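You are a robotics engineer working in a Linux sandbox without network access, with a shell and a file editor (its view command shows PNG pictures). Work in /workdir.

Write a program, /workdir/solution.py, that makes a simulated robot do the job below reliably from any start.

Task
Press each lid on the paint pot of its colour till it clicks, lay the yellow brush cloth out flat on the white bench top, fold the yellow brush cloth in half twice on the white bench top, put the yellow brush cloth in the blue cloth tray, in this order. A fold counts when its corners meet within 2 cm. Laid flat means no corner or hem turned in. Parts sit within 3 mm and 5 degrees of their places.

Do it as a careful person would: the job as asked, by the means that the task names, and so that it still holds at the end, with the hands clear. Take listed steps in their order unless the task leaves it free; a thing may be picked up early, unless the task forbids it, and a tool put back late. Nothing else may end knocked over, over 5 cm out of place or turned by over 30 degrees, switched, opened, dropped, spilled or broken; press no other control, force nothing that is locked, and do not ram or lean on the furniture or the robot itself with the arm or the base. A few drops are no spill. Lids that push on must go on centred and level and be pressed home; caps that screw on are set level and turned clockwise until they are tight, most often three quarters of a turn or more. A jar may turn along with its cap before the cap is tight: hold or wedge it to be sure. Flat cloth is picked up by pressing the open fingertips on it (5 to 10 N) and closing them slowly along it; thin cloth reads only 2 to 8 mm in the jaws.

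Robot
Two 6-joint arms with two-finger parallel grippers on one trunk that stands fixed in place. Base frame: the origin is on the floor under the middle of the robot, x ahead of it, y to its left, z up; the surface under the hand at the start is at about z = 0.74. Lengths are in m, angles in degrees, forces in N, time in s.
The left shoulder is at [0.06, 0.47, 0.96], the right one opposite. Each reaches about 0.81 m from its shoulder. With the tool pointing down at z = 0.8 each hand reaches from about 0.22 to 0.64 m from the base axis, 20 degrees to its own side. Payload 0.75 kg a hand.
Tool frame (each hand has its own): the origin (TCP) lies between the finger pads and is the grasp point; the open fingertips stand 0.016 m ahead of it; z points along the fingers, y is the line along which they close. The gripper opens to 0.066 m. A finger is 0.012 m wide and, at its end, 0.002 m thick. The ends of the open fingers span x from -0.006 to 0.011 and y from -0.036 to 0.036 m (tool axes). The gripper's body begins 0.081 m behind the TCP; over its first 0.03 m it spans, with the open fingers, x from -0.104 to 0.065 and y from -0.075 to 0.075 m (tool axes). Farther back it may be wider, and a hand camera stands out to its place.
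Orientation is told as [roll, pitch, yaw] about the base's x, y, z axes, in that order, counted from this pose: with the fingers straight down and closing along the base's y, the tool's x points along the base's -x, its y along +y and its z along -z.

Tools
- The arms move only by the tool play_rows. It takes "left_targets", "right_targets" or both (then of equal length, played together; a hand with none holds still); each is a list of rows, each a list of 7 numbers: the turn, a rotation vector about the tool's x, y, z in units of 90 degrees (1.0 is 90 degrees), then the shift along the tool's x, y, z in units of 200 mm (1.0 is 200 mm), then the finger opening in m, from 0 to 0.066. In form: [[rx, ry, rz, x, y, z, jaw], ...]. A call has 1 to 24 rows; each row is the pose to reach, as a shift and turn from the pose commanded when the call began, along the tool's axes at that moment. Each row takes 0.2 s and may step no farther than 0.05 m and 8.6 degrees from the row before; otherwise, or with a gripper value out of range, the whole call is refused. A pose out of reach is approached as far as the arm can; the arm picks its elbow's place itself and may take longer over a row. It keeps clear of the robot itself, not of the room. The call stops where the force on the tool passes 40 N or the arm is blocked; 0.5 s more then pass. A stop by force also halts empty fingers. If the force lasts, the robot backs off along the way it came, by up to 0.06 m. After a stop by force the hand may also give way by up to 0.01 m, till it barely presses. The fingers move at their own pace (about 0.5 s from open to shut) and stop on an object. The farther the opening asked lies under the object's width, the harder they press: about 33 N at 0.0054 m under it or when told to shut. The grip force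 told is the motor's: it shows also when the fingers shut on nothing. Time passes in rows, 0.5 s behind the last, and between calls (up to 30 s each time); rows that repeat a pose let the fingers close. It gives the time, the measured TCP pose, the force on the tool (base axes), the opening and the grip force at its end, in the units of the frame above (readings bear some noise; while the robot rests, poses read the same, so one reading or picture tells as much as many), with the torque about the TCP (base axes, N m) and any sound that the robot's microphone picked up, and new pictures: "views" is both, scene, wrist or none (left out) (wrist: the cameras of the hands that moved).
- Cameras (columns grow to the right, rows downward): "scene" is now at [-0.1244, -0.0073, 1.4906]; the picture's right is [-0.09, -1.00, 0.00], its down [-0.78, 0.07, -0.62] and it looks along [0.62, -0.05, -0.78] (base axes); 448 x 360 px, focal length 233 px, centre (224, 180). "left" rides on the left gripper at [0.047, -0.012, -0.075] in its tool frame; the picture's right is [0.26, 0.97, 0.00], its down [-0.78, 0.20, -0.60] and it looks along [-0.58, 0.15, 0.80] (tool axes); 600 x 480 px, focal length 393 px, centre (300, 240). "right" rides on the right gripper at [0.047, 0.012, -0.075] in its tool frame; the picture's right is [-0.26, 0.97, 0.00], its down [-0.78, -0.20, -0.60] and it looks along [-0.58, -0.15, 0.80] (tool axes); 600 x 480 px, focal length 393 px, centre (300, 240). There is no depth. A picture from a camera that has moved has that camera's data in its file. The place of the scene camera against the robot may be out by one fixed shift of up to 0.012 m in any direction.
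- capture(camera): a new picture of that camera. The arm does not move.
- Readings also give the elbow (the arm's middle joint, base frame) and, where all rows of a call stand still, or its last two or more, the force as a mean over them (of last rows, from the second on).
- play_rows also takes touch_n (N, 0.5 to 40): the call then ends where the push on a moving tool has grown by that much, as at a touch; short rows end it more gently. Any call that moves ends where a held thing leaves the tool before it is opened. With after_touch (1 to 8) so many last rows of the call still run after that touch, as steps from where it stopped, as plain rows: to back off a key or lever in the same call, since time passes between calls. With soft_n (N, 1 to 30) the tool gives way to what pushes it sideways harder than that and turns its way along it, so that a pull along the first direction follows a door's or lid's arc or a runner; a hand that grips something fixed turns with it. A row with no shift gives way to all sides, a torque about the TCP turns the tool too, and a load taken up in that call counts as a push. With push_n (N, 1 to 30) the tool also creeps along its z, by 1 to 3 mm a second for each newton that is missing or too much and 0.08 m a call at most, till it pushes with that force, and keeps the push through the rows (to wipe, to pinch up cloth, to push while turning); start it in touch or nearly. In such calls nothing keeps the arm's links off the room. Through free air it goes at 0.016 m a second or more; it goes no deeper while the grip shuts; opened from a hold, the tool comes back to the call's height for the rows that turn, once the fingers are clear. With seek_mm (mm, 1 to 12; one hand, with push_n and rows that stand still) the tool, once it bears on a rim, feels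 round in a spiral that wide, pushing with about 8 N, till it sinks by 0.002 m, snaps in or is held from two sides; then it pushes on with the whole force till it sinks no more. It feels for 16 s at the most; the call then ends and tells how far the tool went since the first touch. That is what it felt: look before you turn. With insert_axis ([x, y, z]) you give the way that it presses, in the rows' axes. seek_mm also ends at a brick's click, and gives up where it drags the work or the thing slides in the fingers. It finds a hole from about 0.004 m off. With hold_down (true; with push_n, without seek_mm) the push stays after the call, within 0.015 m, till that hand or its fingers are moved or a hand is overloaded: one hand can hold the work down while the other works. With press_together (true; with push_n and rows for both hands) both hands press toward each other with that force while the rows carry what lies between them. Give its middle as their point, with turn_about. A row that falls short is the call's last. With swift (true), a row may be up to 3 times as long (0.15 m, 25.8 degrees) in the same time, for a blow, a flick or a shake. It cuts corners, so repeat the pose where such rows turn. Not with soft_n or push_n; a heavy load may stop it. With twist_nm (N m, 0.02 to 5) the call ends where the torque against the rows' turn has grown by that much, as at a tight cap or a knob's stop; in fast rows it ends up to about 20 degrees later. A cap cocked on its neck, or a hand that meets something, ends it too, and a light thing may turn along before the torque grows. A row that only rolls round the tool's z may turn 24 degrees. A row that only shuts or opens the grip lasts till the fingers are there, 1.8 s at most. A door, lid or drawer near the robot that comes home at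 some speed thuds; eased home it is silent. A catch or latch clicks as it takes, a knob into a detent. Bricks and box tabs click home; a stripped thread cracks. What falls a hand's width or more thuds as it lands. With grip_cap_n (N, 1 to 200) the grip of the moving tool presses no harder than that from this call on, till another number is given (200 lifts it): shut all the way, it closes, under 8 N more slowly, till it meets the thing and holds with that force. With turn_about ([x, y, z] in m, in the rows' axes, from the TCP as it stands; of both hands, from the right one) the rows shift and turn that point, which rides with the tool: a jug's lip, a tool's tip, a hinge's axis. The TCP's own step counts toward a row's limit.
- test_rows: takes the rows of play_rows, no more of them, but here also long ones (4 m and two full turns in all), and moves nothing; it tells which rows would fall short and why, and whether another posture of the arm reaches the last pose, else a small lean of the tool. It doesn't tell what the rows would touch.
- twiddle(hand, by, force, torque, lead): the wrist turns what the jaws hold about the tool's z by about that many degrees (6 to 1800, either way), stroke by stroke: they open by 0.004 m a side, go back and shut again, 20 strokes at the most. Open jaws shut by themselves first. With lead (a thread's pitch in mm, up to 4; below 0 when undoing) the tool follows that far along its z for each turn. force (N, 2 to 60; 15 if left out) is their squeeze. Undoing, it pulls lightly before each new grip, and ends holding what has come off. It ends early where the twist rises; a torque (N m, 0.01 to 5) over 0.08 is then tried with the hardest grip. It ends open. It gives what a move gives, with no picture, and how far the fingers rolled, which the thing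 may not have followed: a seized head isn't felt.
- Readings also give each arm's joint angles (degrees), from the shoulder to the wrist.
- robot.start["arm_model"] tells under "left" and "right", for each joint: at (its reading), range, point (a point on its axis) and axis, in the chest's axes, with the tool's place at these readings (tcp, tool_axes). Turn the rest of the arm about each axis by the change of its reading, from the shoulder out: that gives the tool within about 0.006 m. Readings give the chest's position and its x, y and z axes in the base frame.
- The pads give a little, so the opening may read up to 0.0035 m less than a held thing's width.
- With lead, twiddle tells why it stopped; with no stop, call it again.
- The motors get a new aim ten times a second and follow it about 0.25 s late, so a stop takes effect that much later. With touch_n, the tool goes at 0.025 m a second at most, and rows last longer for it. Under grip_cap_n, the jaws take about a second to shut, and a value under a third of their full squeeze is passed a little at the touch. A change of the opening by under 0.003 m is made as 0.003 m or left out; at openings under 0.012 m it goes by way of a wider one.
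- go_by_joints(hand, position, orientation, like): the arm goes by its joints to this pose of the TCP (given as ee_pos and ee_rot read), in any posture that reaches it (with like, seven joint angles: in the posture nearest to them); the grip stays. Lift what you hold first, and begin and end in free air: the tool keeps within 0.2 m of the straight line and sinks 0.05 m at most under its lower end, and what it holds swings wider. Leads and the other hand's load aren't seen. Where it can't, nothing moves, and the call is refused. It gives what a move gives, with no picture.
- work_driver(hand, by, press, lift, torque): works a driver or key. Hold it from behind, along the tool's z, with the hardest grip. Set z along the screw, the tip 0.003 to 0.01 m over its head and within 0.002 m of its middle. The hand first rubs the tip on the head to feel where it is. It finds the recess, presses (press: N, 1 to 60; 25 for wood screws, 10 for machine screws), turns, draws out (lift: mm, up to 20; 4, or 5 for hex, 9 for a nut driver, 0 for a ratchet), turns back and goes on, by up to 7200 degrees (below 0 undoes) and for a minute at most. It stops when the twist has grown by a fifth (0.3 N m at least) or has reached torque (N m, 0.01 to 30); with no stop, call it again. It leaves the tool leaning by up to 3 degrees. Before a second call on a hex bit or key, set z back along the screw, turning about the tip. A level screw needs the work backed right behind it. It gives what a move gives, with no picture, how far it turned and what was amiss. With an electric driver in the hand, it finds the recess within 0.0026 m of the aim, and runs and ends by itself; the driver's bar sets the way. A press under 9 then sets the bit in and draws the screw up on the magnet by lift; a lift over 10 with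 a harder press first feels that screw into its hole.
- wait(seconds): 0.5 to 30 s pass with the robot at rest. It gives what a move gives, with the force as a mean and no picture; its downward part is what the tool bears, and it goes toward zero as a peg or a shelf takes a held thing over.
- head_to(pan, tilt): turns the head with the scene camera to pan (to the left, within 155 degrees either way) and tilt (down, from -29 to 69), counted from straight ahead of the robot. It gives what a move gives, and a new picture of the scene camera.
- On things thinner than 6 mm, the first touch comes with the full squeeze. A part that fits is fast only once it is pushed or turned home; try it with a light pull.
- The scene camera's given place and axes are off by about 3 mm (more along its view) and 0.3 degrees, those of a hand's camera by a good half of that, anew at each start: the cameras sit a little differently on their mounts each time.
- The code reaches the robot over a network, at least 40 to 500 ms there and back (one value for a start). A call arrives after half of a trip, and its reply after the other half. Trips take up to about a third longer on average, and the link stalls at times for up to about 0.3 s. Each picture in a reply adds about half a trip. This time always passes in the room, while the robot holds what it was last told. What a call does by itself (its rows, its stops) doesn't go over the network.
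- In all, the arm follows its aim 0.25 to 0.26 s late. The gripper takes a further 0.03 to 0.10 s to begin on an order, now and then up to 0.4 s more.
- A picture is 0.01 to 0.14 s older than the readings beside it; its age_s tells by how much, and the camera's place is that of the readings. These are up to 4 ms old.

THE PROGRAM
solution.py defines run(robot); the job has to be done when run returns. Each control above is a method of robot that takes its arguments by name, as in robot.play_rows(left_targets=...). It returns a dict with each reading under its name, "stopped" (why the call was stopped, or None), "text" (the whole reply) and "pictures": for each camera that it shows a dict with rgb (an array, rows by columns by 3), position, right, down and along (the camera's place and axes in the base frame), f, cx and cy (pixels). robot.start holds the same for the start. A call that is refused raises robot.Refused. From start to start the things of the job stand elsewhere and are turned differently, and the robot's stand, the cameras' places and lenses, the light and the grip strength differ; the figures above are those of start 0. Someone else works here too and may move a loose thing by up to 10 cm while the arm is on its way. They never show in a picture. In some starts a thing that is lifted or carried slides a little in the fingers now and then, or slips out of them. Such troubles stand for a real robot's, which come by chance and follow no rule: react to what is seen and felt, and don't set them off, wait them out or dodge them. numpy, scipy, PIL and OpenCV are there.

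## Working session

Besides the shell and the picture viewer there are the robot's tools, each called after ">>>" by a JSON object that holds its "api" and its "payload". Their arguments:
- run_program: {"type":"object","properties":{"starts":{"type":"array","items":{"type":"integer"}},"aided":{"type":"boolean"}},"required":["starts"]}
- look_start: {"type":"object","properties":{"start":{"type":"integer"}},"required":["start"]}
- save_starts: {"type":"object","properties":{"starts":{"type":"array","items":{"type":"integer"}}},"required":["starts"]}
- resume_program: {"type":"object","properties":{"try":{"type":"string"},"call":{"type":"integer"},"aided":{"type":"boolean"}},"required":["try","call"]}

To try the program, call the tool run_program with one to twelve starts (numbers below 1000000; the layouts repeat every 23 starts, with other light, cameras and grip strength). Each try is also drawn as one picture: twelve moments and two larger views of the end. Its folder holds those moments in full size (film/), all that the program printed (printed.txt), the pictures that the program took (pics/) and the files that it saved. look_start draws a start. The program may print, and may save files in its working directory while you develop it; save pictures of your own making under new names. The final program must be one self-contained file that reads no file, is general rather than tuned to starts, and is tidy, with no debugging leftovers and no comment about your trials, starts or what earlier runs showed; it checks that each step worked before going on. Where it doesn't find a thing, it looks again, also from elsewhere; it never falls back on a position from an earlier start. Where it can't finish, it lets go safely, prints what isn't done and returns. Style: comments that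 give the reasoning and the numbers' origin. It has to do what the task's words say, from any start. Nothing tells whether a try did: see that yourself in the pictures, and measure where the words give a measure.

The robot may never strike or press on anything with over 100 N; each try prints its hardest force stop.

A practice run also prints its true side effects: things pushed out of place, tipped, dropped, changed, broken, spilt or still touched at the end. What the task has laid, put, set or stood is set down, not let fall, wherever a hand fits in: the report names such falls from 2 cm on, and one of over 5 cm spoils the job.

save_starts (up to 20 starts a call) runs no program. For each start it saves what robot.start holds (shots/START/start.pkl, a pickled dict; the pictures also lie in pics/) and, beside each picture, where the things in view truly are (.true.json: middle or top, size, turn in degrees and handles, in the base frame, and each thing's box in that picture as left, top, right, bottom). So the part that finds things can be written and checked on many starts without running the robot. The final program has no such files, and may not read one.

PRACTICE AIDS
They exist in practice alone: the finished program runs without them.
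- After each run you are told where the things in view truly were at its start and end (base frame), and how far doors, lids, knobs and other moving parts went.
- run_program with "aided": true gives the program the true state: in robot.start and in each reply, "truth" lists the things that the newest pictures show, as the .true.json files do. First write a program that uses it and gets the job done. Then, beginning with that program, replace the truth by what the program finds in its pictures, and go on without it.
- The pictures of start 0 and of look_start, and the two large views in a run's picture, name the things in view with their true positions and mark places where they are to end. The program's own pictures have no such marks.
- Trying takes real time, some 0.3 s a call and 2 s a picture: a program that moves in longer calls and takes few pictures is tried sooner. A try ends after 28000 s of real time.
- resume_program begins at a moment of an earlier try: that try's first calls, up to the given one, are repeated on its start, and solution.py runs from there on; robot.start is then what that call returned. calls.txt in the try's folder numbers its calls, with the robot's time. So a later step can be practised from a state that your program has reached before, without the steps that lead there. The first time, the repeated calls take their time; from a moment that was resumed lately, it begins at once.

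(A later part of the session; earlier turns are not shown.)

View /workdir/dev/m0.png

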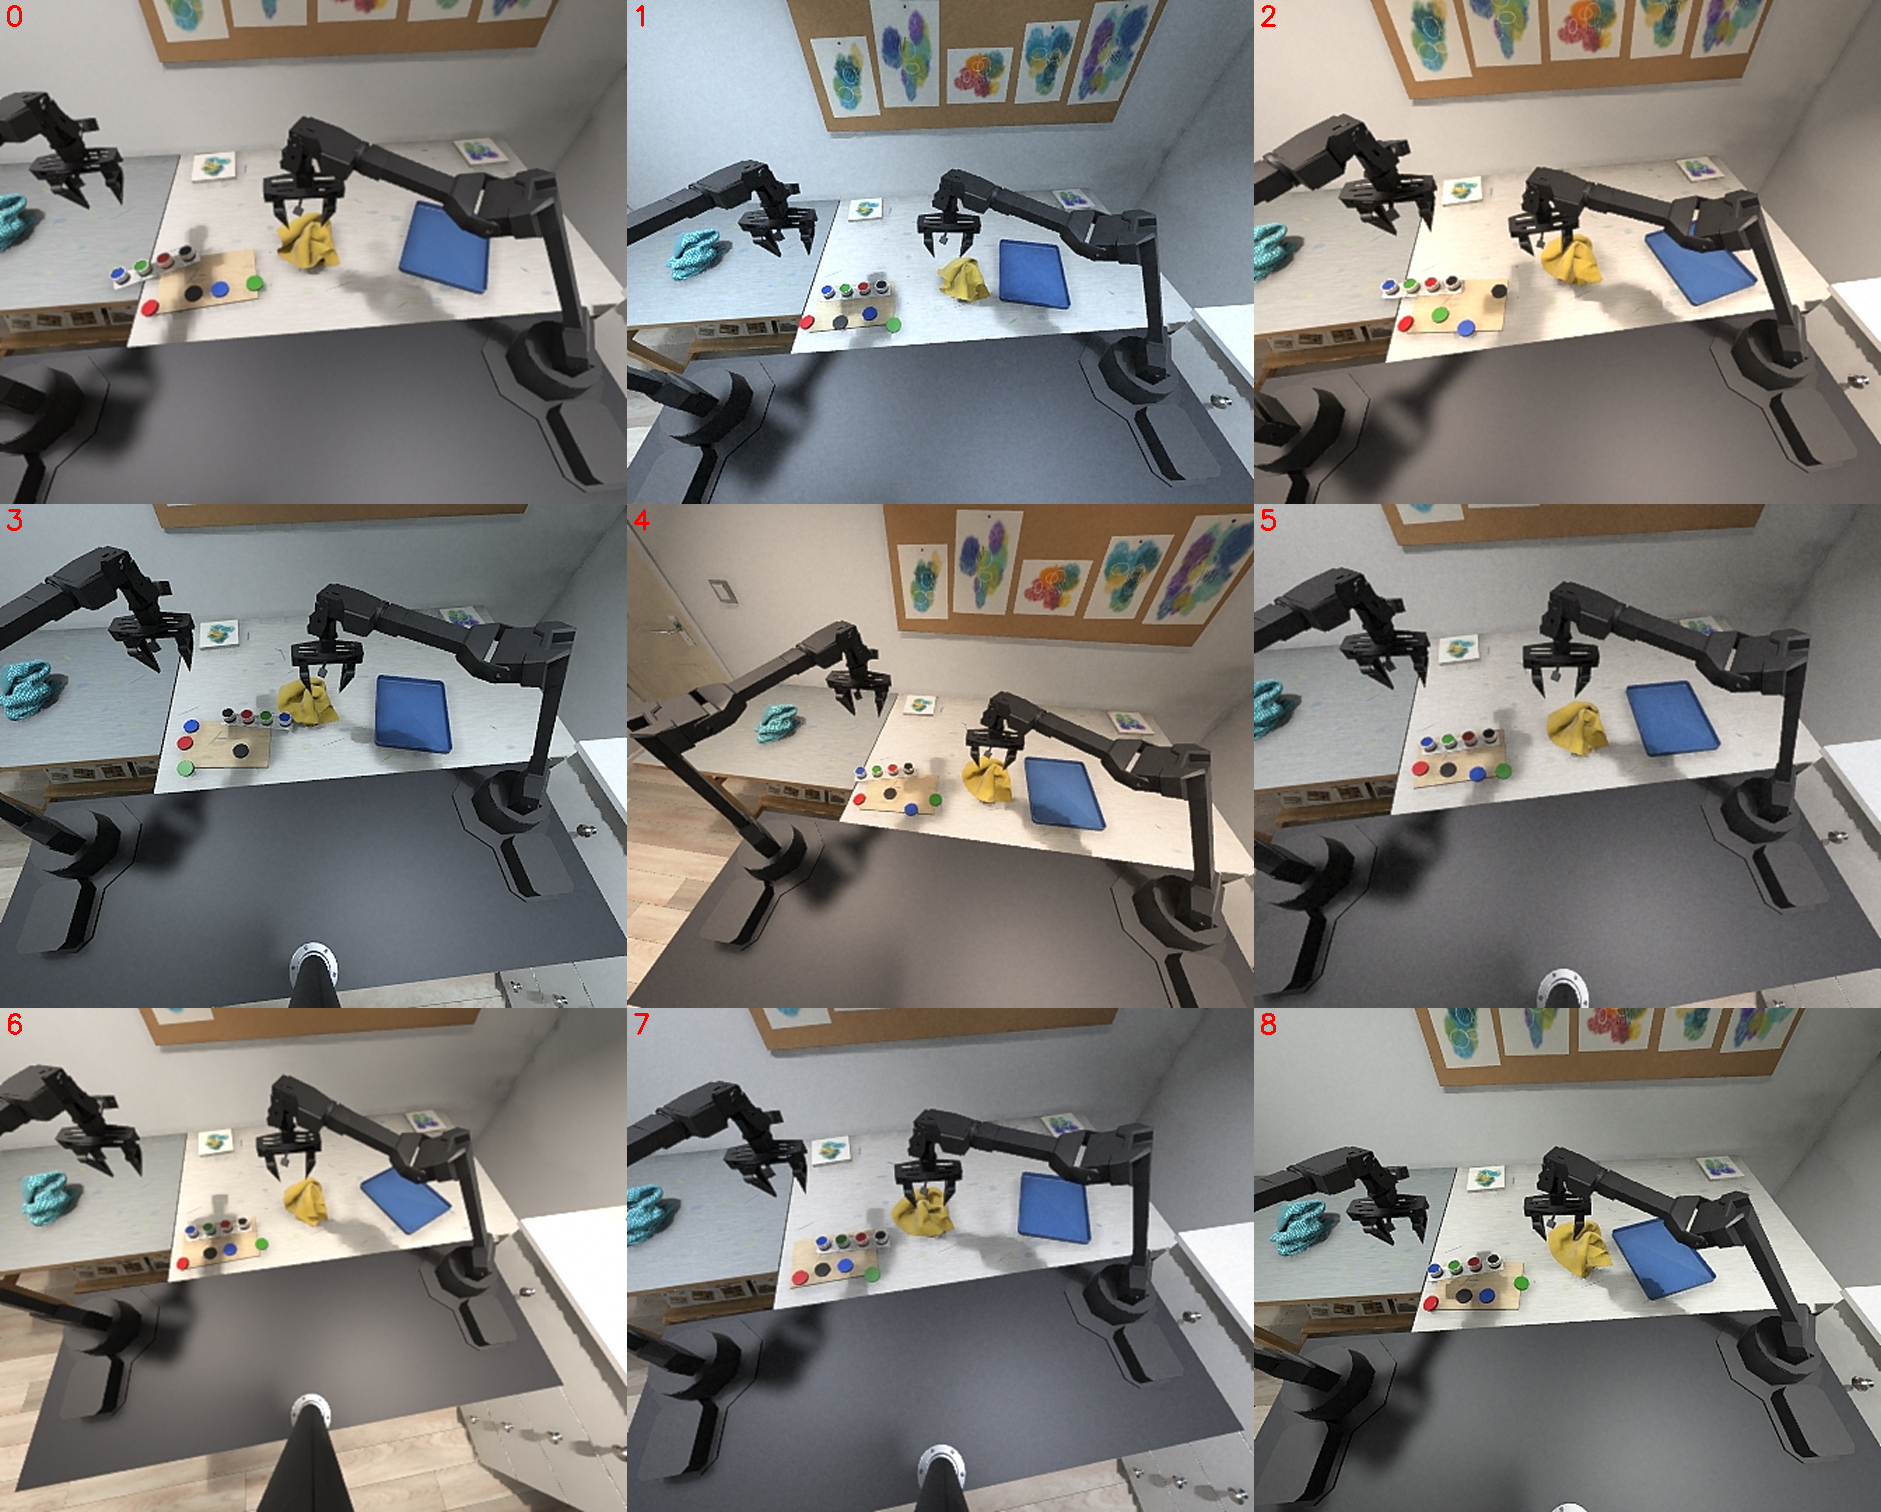

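View /workdir/dev/m1.png

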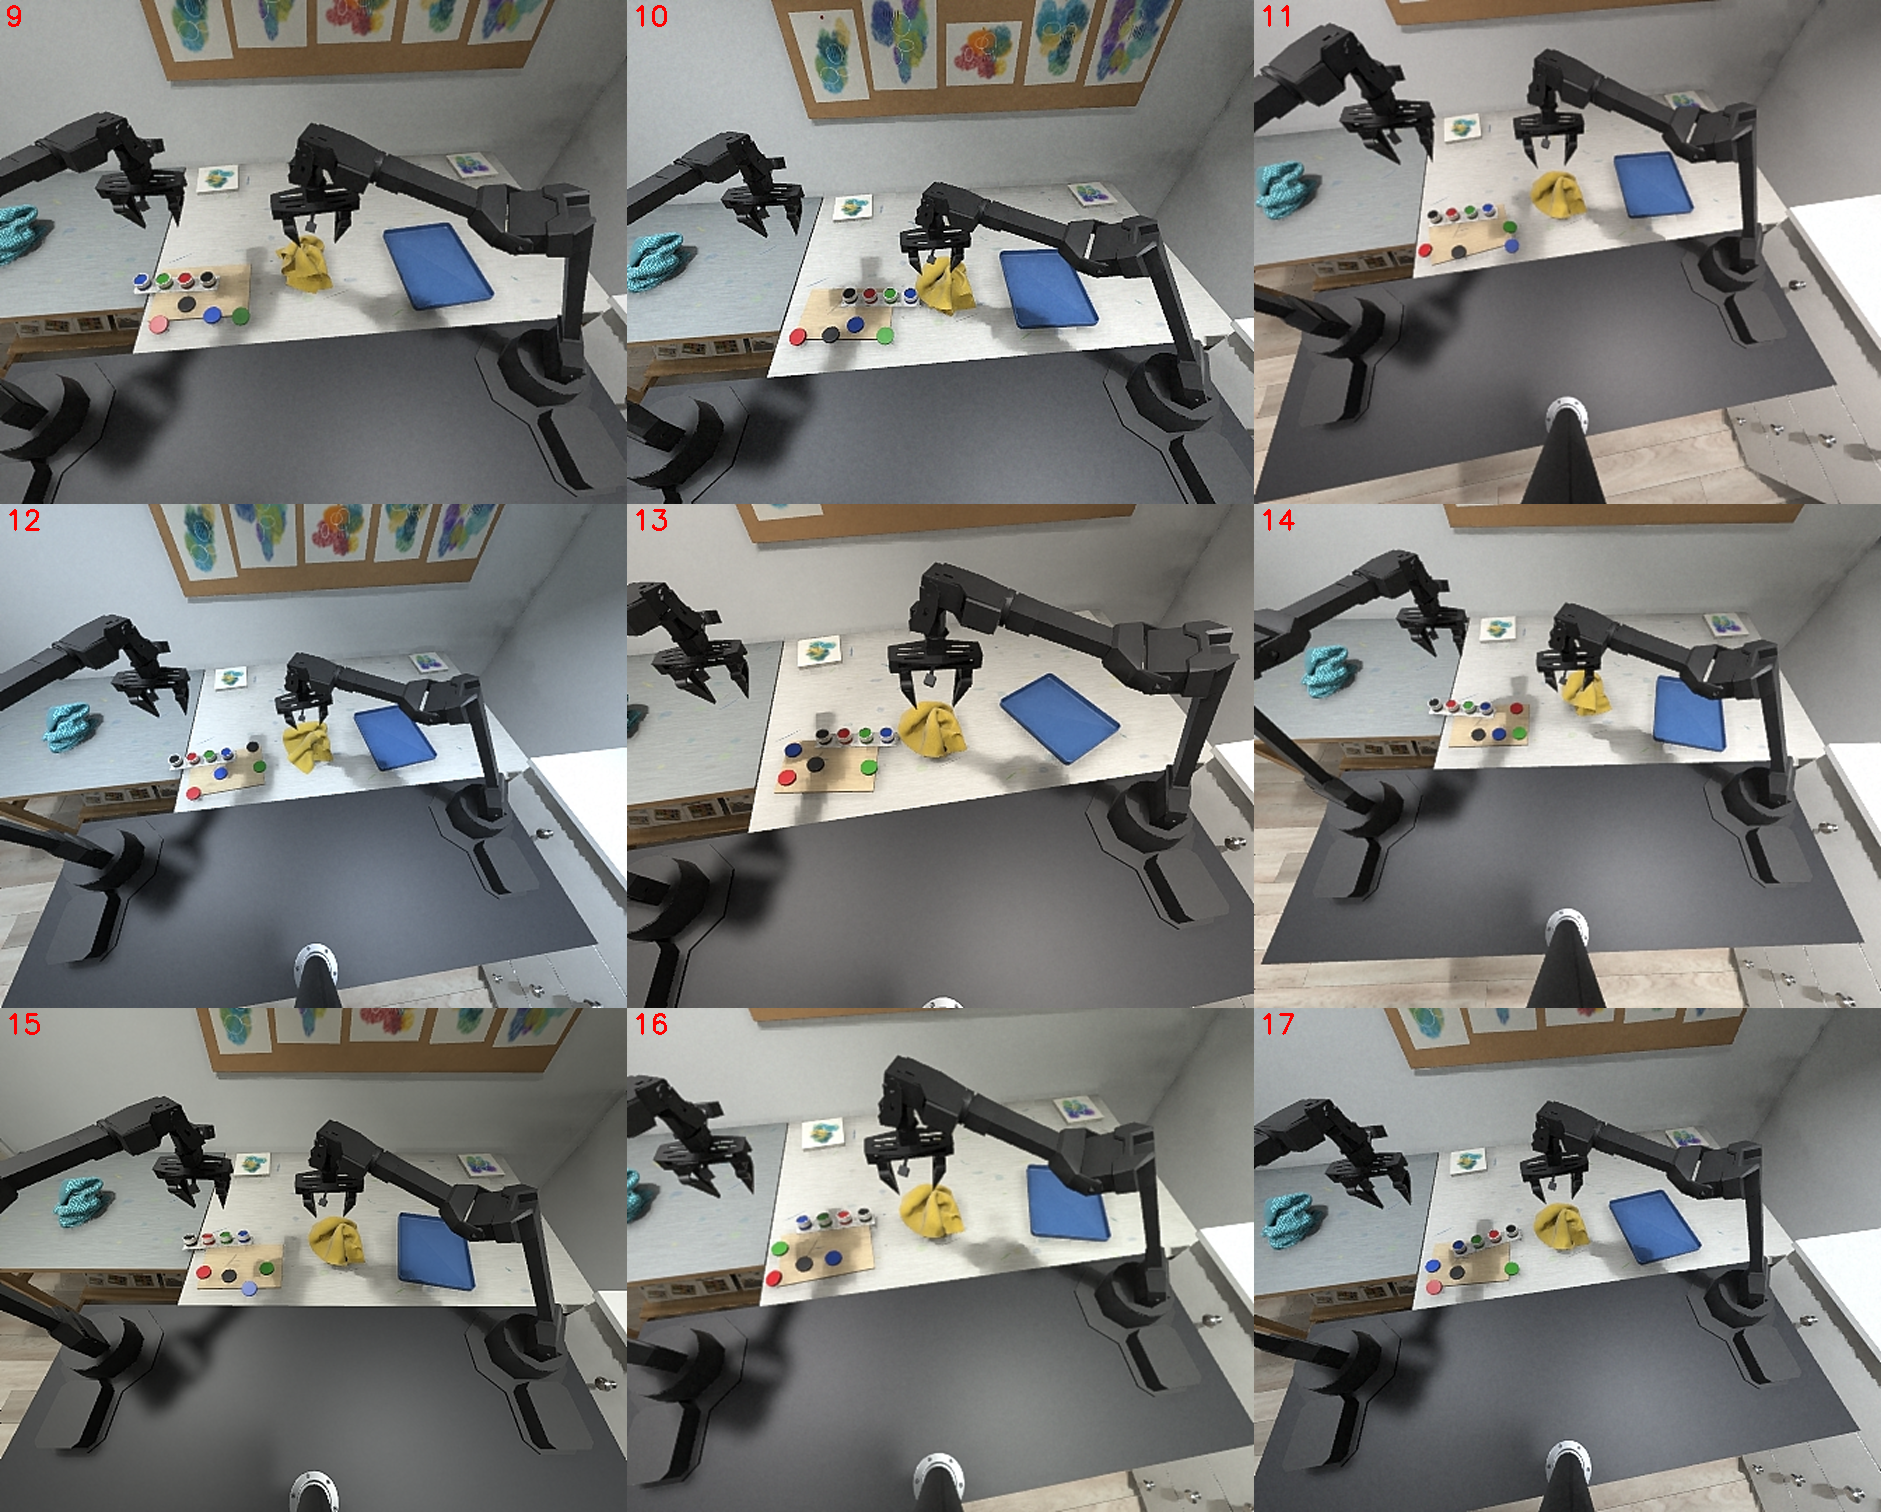

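View /workdir/dev/m2.png

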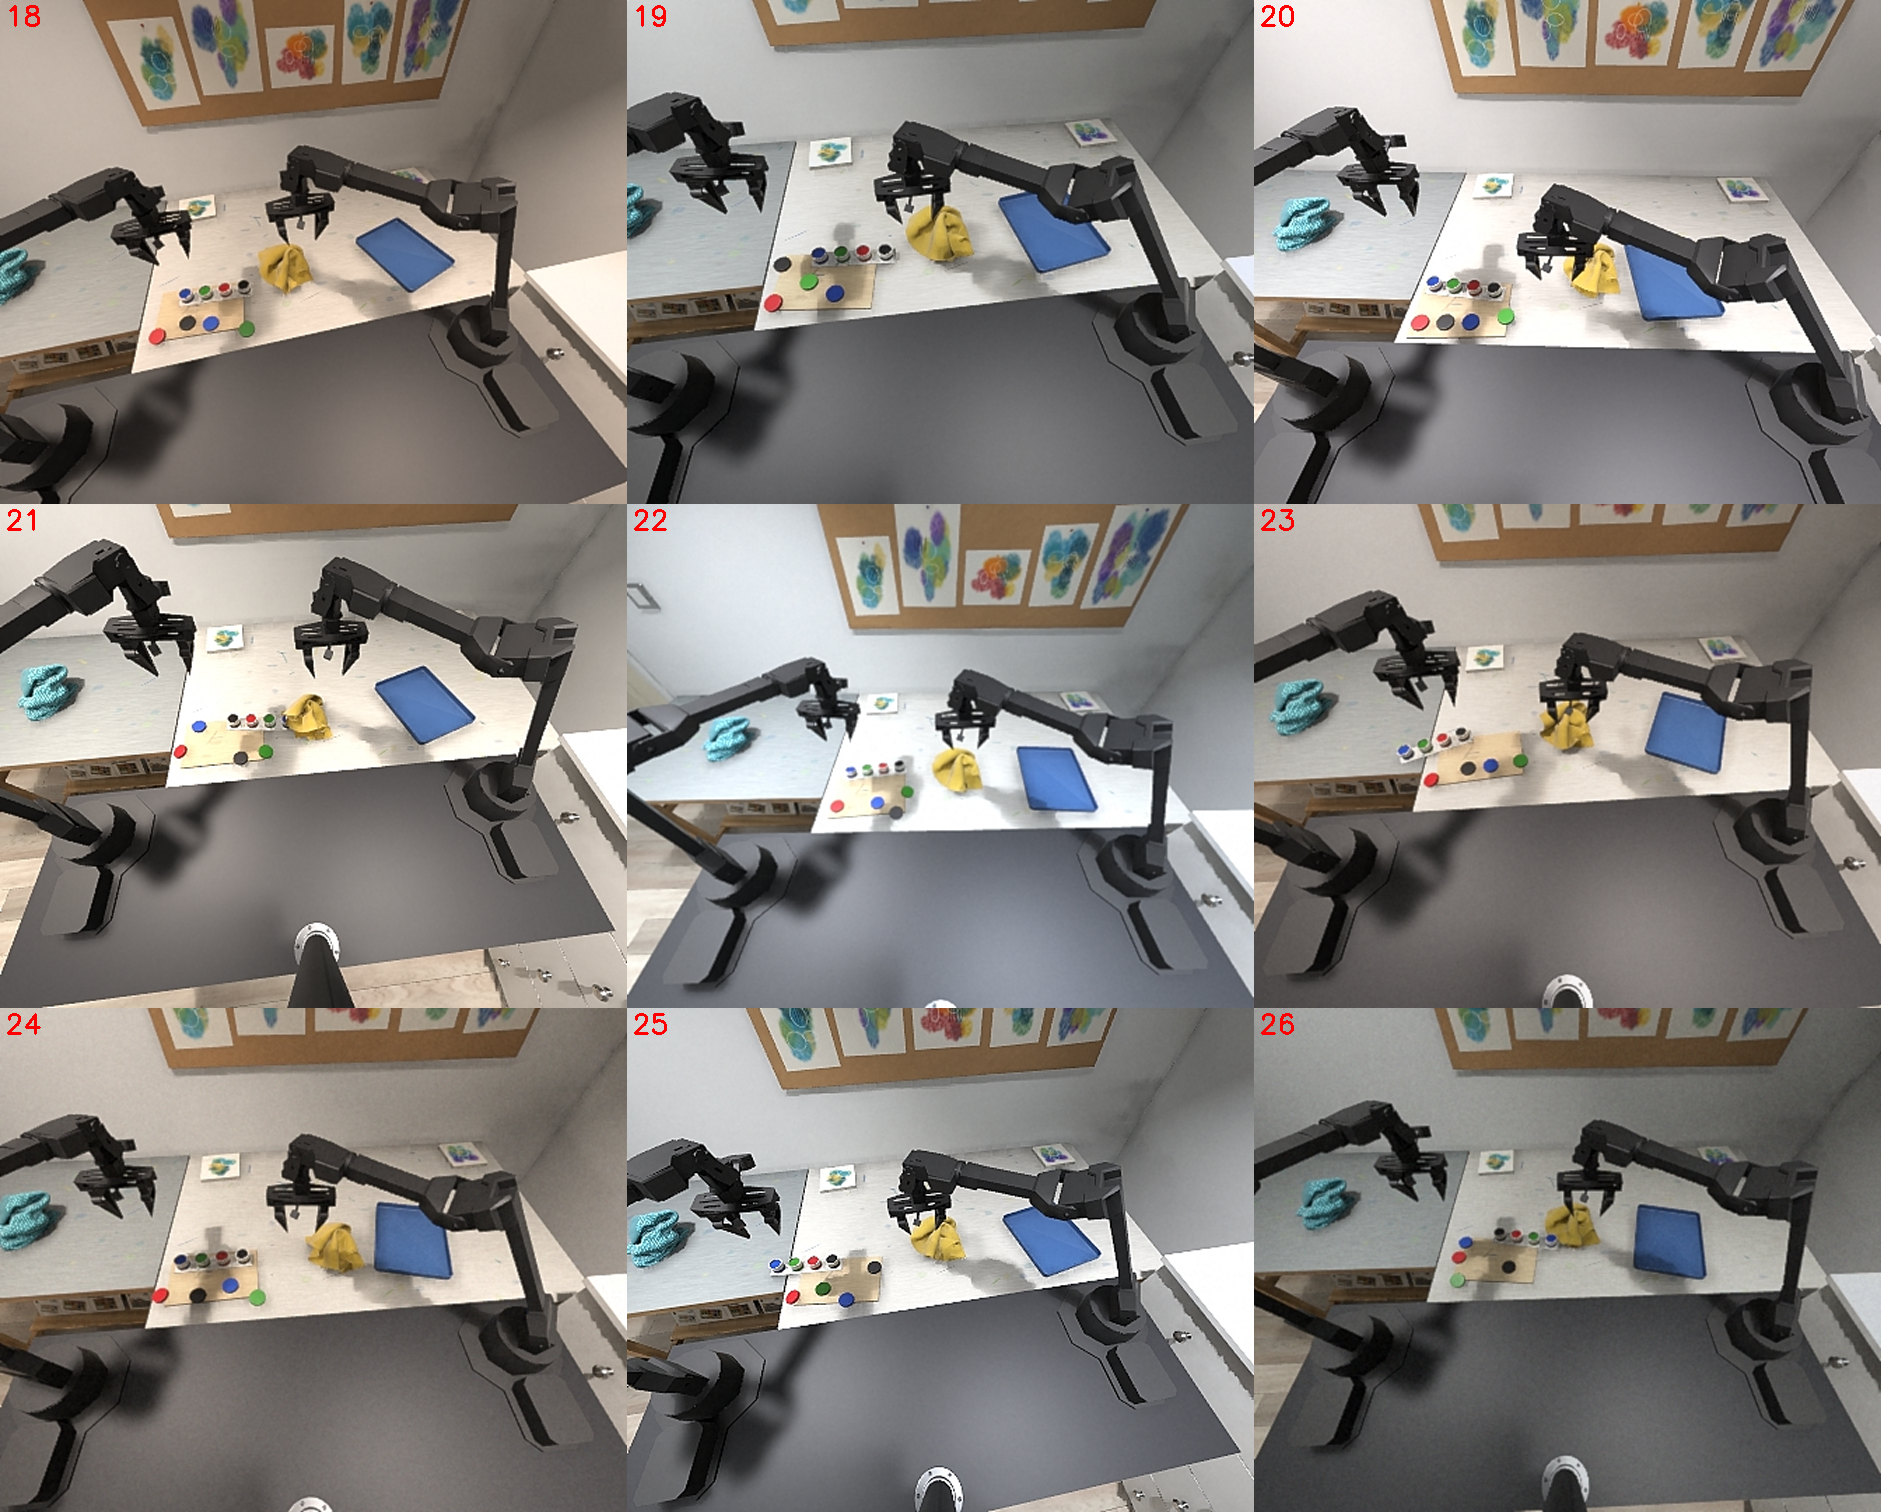

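```bash
cd /workdir; python3 -c "
import json,pickle
for s in range(25):
    T={}
    for c in ['left','right','scene']:
        for t in json.load(open(f'shots/{s}/pics/000_{c}.true.json'))['things']: T[t['name']]=t
    d=pickle.load(open(f'shots/{s}/start.pkl','rb'))
    print('==',s,d['head pan, tilt'],d['chest position'])
    for n,t in T.items():
        if 'lid' in n: print('  ',n.split()[0],t['centre'],t['tilt'],end='')
    print()
    for n,t in T.items():
        if 'lid' in n or 'board' in n: continue
        if 'brush' in n: print('   cloth',t['centre'],t['top_z'],t['lies_open'])
        else: print('  ',n[-8:],t.get('centre',t.get('top')),t['size'],t['yaw'],t.get('tilt'))
"
```

```text
== 0 [-5.0, 51.6] [-0.0003, -0.0001, 0.9599]
   blue [0.354, 0.2, 0.754] 0   green [0.365, 0.109, 0.754] 0   red [0.316, 0.373, 0.751] 16   black [0.347, 0.267, 0.754] 0
   ot strip [0.441, 0.382, 0.765] [0.232, 0.05, 0.034] -73.0 4
   cloth [0.495, -0.048, 0.763] 0.812 0.22
   ench top [0.6, -0.23, 0.74] [1.26, 0.779] -90.0 None
   oth tray [0.457, -0.447, 0.744] [0.224, 0.284] -116.0 None
== 1 [-4.4, 46.0] [-0.0001, -0.0001, 0.96]
   blue [0.326, 0.188, 0.754] 0   green [0.283, 0.111, 0.751] 13   red [0.313, 0.384, 0.751] 15   black [0.302, 0.278, 0.754] 0
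   ot strip [0.415, 0.245, 0.766] [0.232, 0.05, 0.034] -88.0 0
   cloth [0.441, -0.131, 0.762] 0.807 0.21
   ench top [0.6, -0.23, 0.74] [1.26, 0.779] -90.0 None
   oth tray [0.461, -0.383, 0.744] [0.224, 0.284] -103.0 None
   oth tray [0.461, -0.383, 0.752] [0.23, 0.29, 0.025] -103.0 0
== 2 [-8.3, 49.3] [0.0001, -0.0, 0.96]
   blue [0.278, 0.209, 0.754] 0   green [0.33, 0.284, 0.754] 0   red [0.317, 0.375, 0.753] 20   black [0.385, 0.122, 0.754] 0
   ot strip [0.428, 0.344, 0.766] [0.232, 0.05, 0.034] -94.0 0
   cloth [0.47, -0.113, 0.763] 0.809 0.23
   ench top [0.6, -0.23, 0.74] [1.26, 0.779] -90.0 None
   oth tray [0.418, -0.507, 0.744] [0.224, 0.284] -78.0 None
== 3 [-5.6, 59.3] [0.0, 0.0, 0.96]
   blue [0.438, 0.325, 0.754] 0   green [0.288, 0.325, 0.753] 19   red [0.376, 0.337, 0.754] 0   black [0.332, 0.167, 0.754] 0
   ot strip [0.442, 0.117, 0.766] [0.232, 0.05, 0.034] 79.0 0
   cloth [0.498, -0.055, 0.763] 0.806 0.24
   ench top [0.6, -0.23, 0.74] [1.26, 0.779] -90.0 None
   oth tray [0.431, -0.383, 0.744] [0.224, 0.284] -103.0 None
   oth tray [0.431, -0.383, 0.752] [0.23, 0.29, 0.025] -103.0 0
== 4 [8.4, 47.2] [-0.0, 0.0, 0.9599]
   blue [0.292, 0.178, 0.754] 0   green [0.342, 0.102, 0.754] 0   red [0.307, 0.37, 0.752] 16   black [0.344, 0.268, 0.754] 0
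   ot strip [0.433, 0.311, 0.766] [0.232, 0.05, 0.034] -75.0 0
   cloth [0.457, -0.088, 0.762] 0.809 0.24
   ench top [0.6, -0.23, 0.74] [1.26, 0.779] -90.0 None
   oth tray [0.448, -0.339, 0.744] [0.224, 0.284] -89.0 None
   oth tray [0.448, -0.339, 0.752] [0.23, 0.29, 0.025] -89.0 0
== 5 [-7.9, 56.9] [0.0001, 0.0001, 0.96]
   blue [0.309, 0.18, 0.754] 0   green [0.31, 0.107, 0.752] 18   red [0.35, 0.344, 0.754] 0   black [0.335, 0.264, 0.754] 0
   ot strip [0.426, 0.234, 0.766] [0.232, 0.05, 0.034] -88.0 0
   cloth [0.437, -0.137, 0.761] 0.807 0.23
   ench top [0.6, -0.23, 0.74] [1.26, 0.779] -90.0 None
   oth tray [0.449, -0.436, 0.744] [0.224, 0.284] -90.0 None
== 6 [-9.2, 62.6] [0.0, -0.0, 0.9601]
   blue [0.308, 0.204, 0.754] 0   green [0.315, 0.095, 0.751] 15   red [0.278, 0.362, 0.754] 22   black [0.304, 0.272, 0.754] 0
   ot strip [0.396, 0.242, 0.766] [0.232, 0.05, 0.034] -87.0 0
   cloth [0.481, -0.093, 0.763] 0.806 0.22
   ench top [0.6, -0.23, 0.74] [1.26, 0.779] -90.0 None
   oth tray [0.447, -0.472, 0.744] [0.224, 0.284] -66.0 None
== 7 [-9.3, 58.5] [0.0, -0.0001, 0.9599]
   blue [0.326, 0.206, 0.754] 0   green [0.283, 0.126, 0.752] 17   red [0.306, 0.337, 0.754] 0   black [0.323, 0.274, 0.754] 0
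   ot strip [0.406, 0.18, 0.766] [0.232, 0.05, 0.034] -93.0 0
   cloth [0.489, -0.066, 0.762] 0.807 0.25
   ench top [0.6, -0.23, 0.74] [1.26, 0.779] -90.0 None
   oth tray [0.453, -0.508, 0.744] [0.224, 0.284] -111.0 None
== 8 [-3.7, 52.4] [0.0001, -0.0001, 0.9598]
   blue [0.315, 0.208, 0.754] 0   green [0.353, 0.107, 0.754] 23   red [0.302, 0.369, 0.753] 19   black [0.319, 0.275, 0.754] 0
   ot strip [0.419, 0.283, 0.766] [0.232, 0.05, 0.034] -83.0 0
   cloth [0.486, -0.096, 0.758] 0.805 0.28
   ench top [0.6, -0.23, 0.74] [1.26, 0.779] -90.0 None
   oth tray [0.435, -0.346, 0.744] [0.224, 0.284] -75.0 None
   oth tray [0.435, -0.346, 0.752] [0.23, 0.29, 0.025] -75.0 0
== 9 [-4.9, 50.1] [-0.0001, 0.0, 0.96]
   blue [0.3, 0.222, 0.754] 0   green [0.293, 0.149, 0.752] 17   red [0.287, 0.357, 0.751] 15   black [0.34, 0.295, 0.754] 0
   ot strip [0.409, 0.333, 0.766] [0.232, 0.05, 0.034] -92.0 0
   cloth [0.452, -0.032, 0.764] 0.816 0.2
   ench top [0.6, -0.23, 0.74] [1.26, 0.779] -90.0 None
   oth tray [0.421, -0.414, 0.744] [0.224, 0.284] -85.0 None
== 10 [-4.9, 45.8] [-0.0, 0.0002, 0.9601]
   blue [0.342, 0.2, 0.754] 0   green [0.301, 0.117, 0.752] 18   red [0.319, 0.353, 0.752] 19   black [0.316, 0.264, 0.754] 0
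   ot strip [0.424, 0.134, 0.766] [0.232, 0.05, 0.034] 85.0 0
   cloth [0.456, -0.068, 0.763] 0.808 0.23
   ench top [0.6, -0.23, 0.74] [1.26, 0.779] -90.0 None
   oth tray [0.432, -0.369, 0.744] [0.224, 0.284] -92.0 None
   oth tray [0.432, -0.369, 0.752] [0.23, 0.29, 0.025] -92.0 0
== 11 [-9.5, 62.6] [-0.0002, 0.0, 0.96]
   blue [0.281, 0.1, 0.751] 13   green [0.353, 0.101, 0.754] 22   red [0.31, 0.375, 0.751] 15   black [0.284, 0.267, 0.754] 0
   ot strip [0.423, 0.255, 0.766] [0.232, 0.05, 0.034] 89.0 0
   cloth [0.457, -0.088, 0.762] 0.809 0.24
   ench top [0.6, -0.23, 0.74] [1.26, 0.779] -90.0 None
   oth tray [0.461, -0.425, 0.744] [0.224, 0.284] -93.0 None
== 12 [-7.2, 54.7] [0.0001, 0.0, 0.9601]
   blue [0.344, 0.267, 0.754] 0   green [0.356, 0.13, 0.754] 0   red [0.277, 0.351, 0.754] 0   black [0.45, 0.157, 0.754] 0
   ot strip [0.413, 0.337, 0.766] [0.232, 0.05, 0.034] 93.0 0
   cloth [0.444, -0.067, 0.758] 0.809 0.27
   ench top [0.6, -0.23, 0.74] [1.26, 0.779] -90.0 None
   oth tray [0.441, -0.393, 0.744] [0.224, 0.284] -83.0 None
   oth tray [0.441, -0.393, 0.752] [0.23, 0.29, 0.025] -83.0 0
== 13 [-9.3, 55.3] [-0.0001, 0.0, 0.9599]
   blue [0.448, 0.319, 0.754] 0   green [0.354, 0.109, 0.754] 0   red [0.357, 0.326, 0.754] 0   black [0.388, 0.254, 0.754] 0
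   ot strip [0.458, 0.142, 0.766] [0.232, 0.05, 0.034] 82.0 0
   cloth [0.457, -0.088, 0.762] 0.809 0.24
   ench top [0.6, -0.23, 0.74] [1.26, 0.779] -90.0 None
   oth tray [0.452, -0.467, 0.744] [0.224, 0.284] -64.0 None
== 14 [-1.4, 61.5] [0.0001, 0.0001, 0.9601]
   blue [0.34, 0.212, 0.754] 0   green [0.341, 0.144, 0.754] 0   red [0.447, 0.161, 0.754] 0   black [0.34, 0.28, 0.754] 0
   ot strip [0.447, 0.351, 0.766] [0.232, 0.05, 0.034] 83.0 0
   cloth [0.505, -0.092, 0.765] 0.817 0.2
   ench top [0.6, -0.23, 0.74] [1.26, 0.779] -90.0 None
   oth tray [0.419, -0.444, 0.744] [0.224, 0.284] -104.0 None
== 15 [0.2, 54.8] [0.0001, 0.0, 0.96]
   blue [0.271, 0.199, 0.753] 19   green [0.344, 0.152, 0.754] 0   red [0.329, 0.351, 0.754] 0   black [0.316, 0.268, 0.754] 0
   ot strip [0.457, 0.332, 0.764] [0.232, 0.05, 0.034] 96.0 17
   cloth [0.457, -0.088, 0.762] 0.809 0.24
   ench top [0.6, -0.23, 0.74] [1.26, 0.779] -90.0 None
   oth tray [0.428, -0.404, 0.744] [0.224, 0.284] -100.0 None
== 16 [-8.8, 59.5] [0.0, -0.0001, 0.9602]
   blue [0.333, 0.217, 0.754] 0   green [0.388, 0.369, 0.754] 0   red [0.294, 0.376, 0.752] 16   black [0.325, 0.297, 0.754] 0
   ot strip [0.462, 0.214, 0.764] [0.232, 0.05, 0.034] -90.0 13
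   cloth [0.457, -0.088, 0.762] 0.809 0.24
   ench top [0.6, -0.23, 0.74] [1.26, 0.779] -90.0 None
   oth tray [0.439, -0.505, 0.744] [0.224, 0.284] -104.0 None
== 17 [-9.0, 57.9] [-0.0001, 0.0, 0.9599]
   blue [0.362, 0.358, 0.754] 0   green [0.313, 0.105, 0.752] 16   red [0.283, 0.346, 0.753] 20   black [0.324, 0.279, 0.754] 0
   ot strip [0.434, 0.183, 0.766] [0.232, 0.05, 0.034] -77.0 0
   cloth [0.457, -0.088, 0.762] 0.809 0.24
   ench top [0.6, -0.23, 0.74] [1.26, 0.779] -90.0 None
   oth tray [0.418, -0.404, 0.744] [0.224, 0.284] -83.0 None
   oth tray [0.418, -0.404, 0.752] [0.23, 0.29, 0.025] -83.0 0
== 18 [-13.1, 47.8] [-0.0002, 0.0, 0.9597]
   blue [0.313, 0.2, 0.754] 0   green [0.273, 0.097, 0.75] 12   red [0.307, 0.35, 0.754] 11   black [0.33, 0.268, 0.754] 0
   ot strip [0.416, 0.184, 0.766] [0.232, 0.05, 0.034] -93.0 0
   cloth [0.477, -0.059, 0.762] 0.81 0.24
   ench top [0.6, -0.23, 0.74] [1.26, 0.779] -90.0 None
   oth tray [0.451, -0.487, 0.744] [0.224, 0.284] -69.0 None
== 19 [-7.0, 54.3] [-0.0001, -0.0001, 0.96]
   blue [0.292, 0.215, 0.754] 0   green [0.335, 0.286, 0.754] 0   red [0.284, 0.369, 0.754] 11   black [0.402, 0.365, 0.754] 0
   ot strip [0.403, 0.17, 0.766] [0.232, 0.05, 0.034] -93.0 0
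   cloth [0.457, -0.088, 0.762] 0.809 0.24
   ench top [0.6, -0.23, 0.74] [1.26, 0.779] -90.0 None
   oth tray [0.448, -0.418, 0.744] [0.224, 0.284] -80.0 None
== 20 [1.4, 48.5] [-0.0001, 0.0001, 0.9599]
   blue [0.276, 0.267, 0.754] 0   green [0.295, 0.175, 0.754] 0   red [0.27, 0.403, 0.754] 0   black [0.273, 0.335, 0.754] 0
   ot strip [0.379, 0.308, 0.766] [0.232, 0.05, 0.034] -95.0 0
   cloth [0.465, -0.072, 0.763] 0.813 0.21
   ench top [0.6, -0.18, 0.74] [1.26, 0.779] -90.0 None
   oth tray [0.447, -0.302, 0.744] [0.224, 0.284] -85.0 None
   oth tray [0.447, -0.302, 0.752] [0.23, 0.29, 0.025] -85.0 0
== 21 [-6.0, 59.7] [-0.0001, -0.0, 0.9602]
   blue [0.431, 0.328, 0.754] 0   green [0.308, 0.106, 0.753] 20   red [0.338, 0.377, 0.753] 20   black [0.292, 0.184, 0.754] 0
   ot strip [0.42, 0.118, 0.766] [0.232, 0.05, 0.034] 83.0 0
   cloth [0.424, -0.041, 0.767] 0.816 0.18
   ench top [0.6, -0.23, 0.74] [1.26, 0.779] -90.0 None
   oth tray [0.454, -0.452, 0.744] [0.224, 0.284] -70.0 None
== 22 [-1.2, 48.8] [-0.0, -0.0001, 0.9601]
   blue [0.317, 0.209, 0.754] 0   green [0.361, 0.108, 0.752] 18   red [0.307, 0.344, 0.754] 0   black [0.278, 0.14, 0.753] 21
   ot strip [0.456, 0.234, 0.764] [0.232, 0.05, 0.034] -81.0 13
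   cloth [0.457, -0.088, 0.762] 0.809 0.24
   ench top [0.6, -0.23, 0.74] [1.26, 0.779] -90.0 None
   oth tray [0.421, -0.439, 0.744] [0.224, 0.284] -93.0 None
== 23 [-3.7, 55.7] [0.0, -0.0002, 0.9599]
   blue [0.354, 0.2, 0.754] 0   green [0.365, 0.109, 0.754] 0   red [0.316, 0.373, 0.751] 16   black [0.347, 0.267, 0.754] 0
   ot strip [0.441, 0.382, 0.765] [0.232, 0.05, 0.034] -73.0 4
   cloth [0.495, -0.048, 0.763] 0.812 0.22
   ench top [0.6, -0.23, 0.74] [1.26, 0.779] -90.0 None
   oth tray [0.457, -0.447, 0.744] [0.224, 0.284] -116.0 None
== 24 [-5.2, 53.8] [-0.0001, 0.0001, 0.96]
   blue [0.326, 0.188, 0.754] 0   green [0.283, 0.111, 0.751] 13   red [0.313, 0.384, 0.751] 15   black [0.302, 0.278, 0.754] 0
   ot strip [0.415, 0.245, 0.766] [0.232, 0.05, 0.034] -88.0 0
   cloth [0.441, -0.131, 0.762] 0.807 0.21
   ench top [0.6, -0.23, 0.74] [1.26, 0.779] -90.0 None
   oth tray [0.461, -0.383, 0.744] [0.224, 0.284] -103.0 None
   oth tray [0.461, -0.383, 0.752] [0.23, 0.29, 0.025] -103.0 0
```

>>> {"api": "look_start", "payload": {"start": 15}}

```text
t: 0.0
left_ee_pos: [0.3365, 0.2482, 1.0491]
left_ee_rot: [0.7, 0.8, -0.2]
left_force: [0.7, 0.4, 0.0]
left_torque: [0.02, 0.0, -0.02]
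left_width: 0.066
left_gripper_force: 0.1
left_joint angles: [38.8, -0.2, 0.0, 92.4, 0.0, 88.9, 38.5]
left_elbow: [0.1051, 0.434, 1.2599]
right_ee_pos: [0.3496, -0.0378, 1.0041]
right_ee_rot: [-1.0, 0.8, 0.4]
right_force: [0.3, 0.3, 0.1]
right_torque: [-0.01, 0.01, 0.0]
right_width: 0.066
right_gripper_force: 0.0
right_joint angles: [56.2, 36.8, 0.0, 45.6, 0.1, 98.9, 55.7]
right_elbow: [0.187, -0.2808, 1.164]
chest position: [0.0001, 0.0, 0.96]
chest axes: [[1.0, 0.0, 0.0], [0.0, 1.0, 0.0], [0.0, 0.0, 1.0]]
head pan, tilt: [0.2, 54.8]
pictures: runs/003_start15/pics/000_scene.png, runs/003_start15/pics/000_right.png, runs/003_start15/pics/000_left.png
```

```bash
cd /workdir; python3 -c "
import pickle,numpy as np,cv2
for cam in ['left','right']:
    ims=[]
    for s in [1,3,5,8,9,12,15,16,21]:
        d=pickle.load(open(f'shots/{s}/start.pkl','rb'))
        im=d['pictures'][cam]['rgb'][:,:,::-1].copy()
        cv2.putText(im,str(s),(5,25),0,0.9,(0,0,255),2)
        ims.append(im)
    cv2.imwrite(f'dev/w{cam}.png',np.vstack([np.hstack(ims[i*3:i*3+3]) for i in range(3)]))
for s in range(0,40,3):
    d=pickle.load(open(f'shots/{s}/start.pkl','rb'))
    print(s,[(c,p['f'],p['rgb'].shape,p['position'].round(3).tolist()) for c,p in d['pictures'].items()])
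"; ls
```

```text
0 [('scene', 232.9, (360, 448, 3), [-0.124, -0.007, 1.491]), ('right', 393.1, (480, 600, 3), [0.302, -0.024, 1.076]), ('left', 393.1, (480, 600, 3), [0.378, 0.378, 1.099])]
3 [('scene', 202.6, (360, 448, 3), [-0.134, -0.007, 1.48]), ('right', 393.1, (480, 600, 3), [0.298, -0.063, 1.063]), ('left', 393.1, (480, 600, 3), [0.34, 0.242, 1.121])]
6 [('scene', 170.3, (360, 448, 3), [-0.139, -0.011, 1.476]), ('right', 393.1, (480, 600, 3), [0.302, -0.024, 1.092]), ('left', 393.1, (480, 600, 3), [0.357, 0.368, 1.116])]
9 [('scene', 223.4, (360, 448, 3), [-0.123, -0.007, 1.493]), ('right', 393.1, (480, 600, 3), [0.237, -0.035, 1.125]), ('left', 393.1, (480, 600, 3), [0.325, 0.256, 1.112])]
12 [('scene', 170.4, (360, 448, 3), [-0.128, -0.01, 1.486]), ('right', 393.1, (480, 600, 3), [0.302, -0.033, 1.04]), ('left', 393.1, (480, 600, 3), [0.307, 0.282, 1.134])]
15 [('scene', 191.5, (360, 448, 3), [-0.128, 0.0, 1.486]), ('right', 393.1, (480, 600, 3), [0.303, -0.023, 1.08]), ('left', 393.1, (480, 600, 3), [0.29, 0.234, 1.125])]
18 [('scene', 191.7, (360, 448, 3), [-0.122, -0.02, 1.496]), ('right', 393.1, (480, 600, 3), [0.294, -0.078, 1.105]), ('left', 393.1, (480, 600, 3), [0.31, 0.204, 1.097])]
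21 [('scene', 188.4, (360, 448, 3), [-0.134, -0.008, 1.48]), ('right', 393.1, (480, 600, 3), [0.295, -0.075, 1.114]), ('left', 393.1, (480, 600, 3), [0.289, 0.236, 1.158])]
24 [('scene', 209.0, (360, 448, 3), [-0.127, -0.007, 1.488]), ('right', 393.1, (480, 600, 3), [0.303, -0.012, 1.038]), ('left', 393.1, (480, 600, 3), [0.358, 0.348, 1.068])]
27 [('scene', 218.0, (360, 448, 3), [-0.128, -0.003, 1.486]), ('right', 393.1, (480, 600, 3), [0.241, 0.001, 1.12]), ('left', 393.1, (480, 600, 3), [0.379, 0.33, 1.115])]
30 [('scene', 225.3, (360, 448, 3), [-0.128, -0.015, 1.488]), ('right', 393.1, (480, 600, 3), [0.297, -0.06, 1.04]), ('left', 393.1, (480, 600, 3), [0.309, 0.206, 1.145])]
33 [('scene', 208.1, (360, 448, 3), [-0.131, -0.009, 1.483]), ('right', 393.1, (480, 600, 3), [0.305, -0.012, 1.04]), ('left', 393.1, (480, 600, 3), [0.362, 0.25, 1.12])]
36 [('scene', 216.5, (360, 448, 3), [-0.125, -0.01, 1.491]), ('right', 393.1, (480, 600, 3), [0.238, -0.041, 1.126]), ('left', 393.1, (480, 600, 3), [0.33, 0.286, 1.135])]
39 [('scene', 212.9, (360, 448, 3), [-0.131, -0.014, 1.484]), ('right', 393.1, (480, 600, 3), [0.302, -0.032, 1.04]), ('left', 393.1, (480, 600, 3), [0.273, 0.295, 1.113])]
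dev
pics
runs
shots
start0
```

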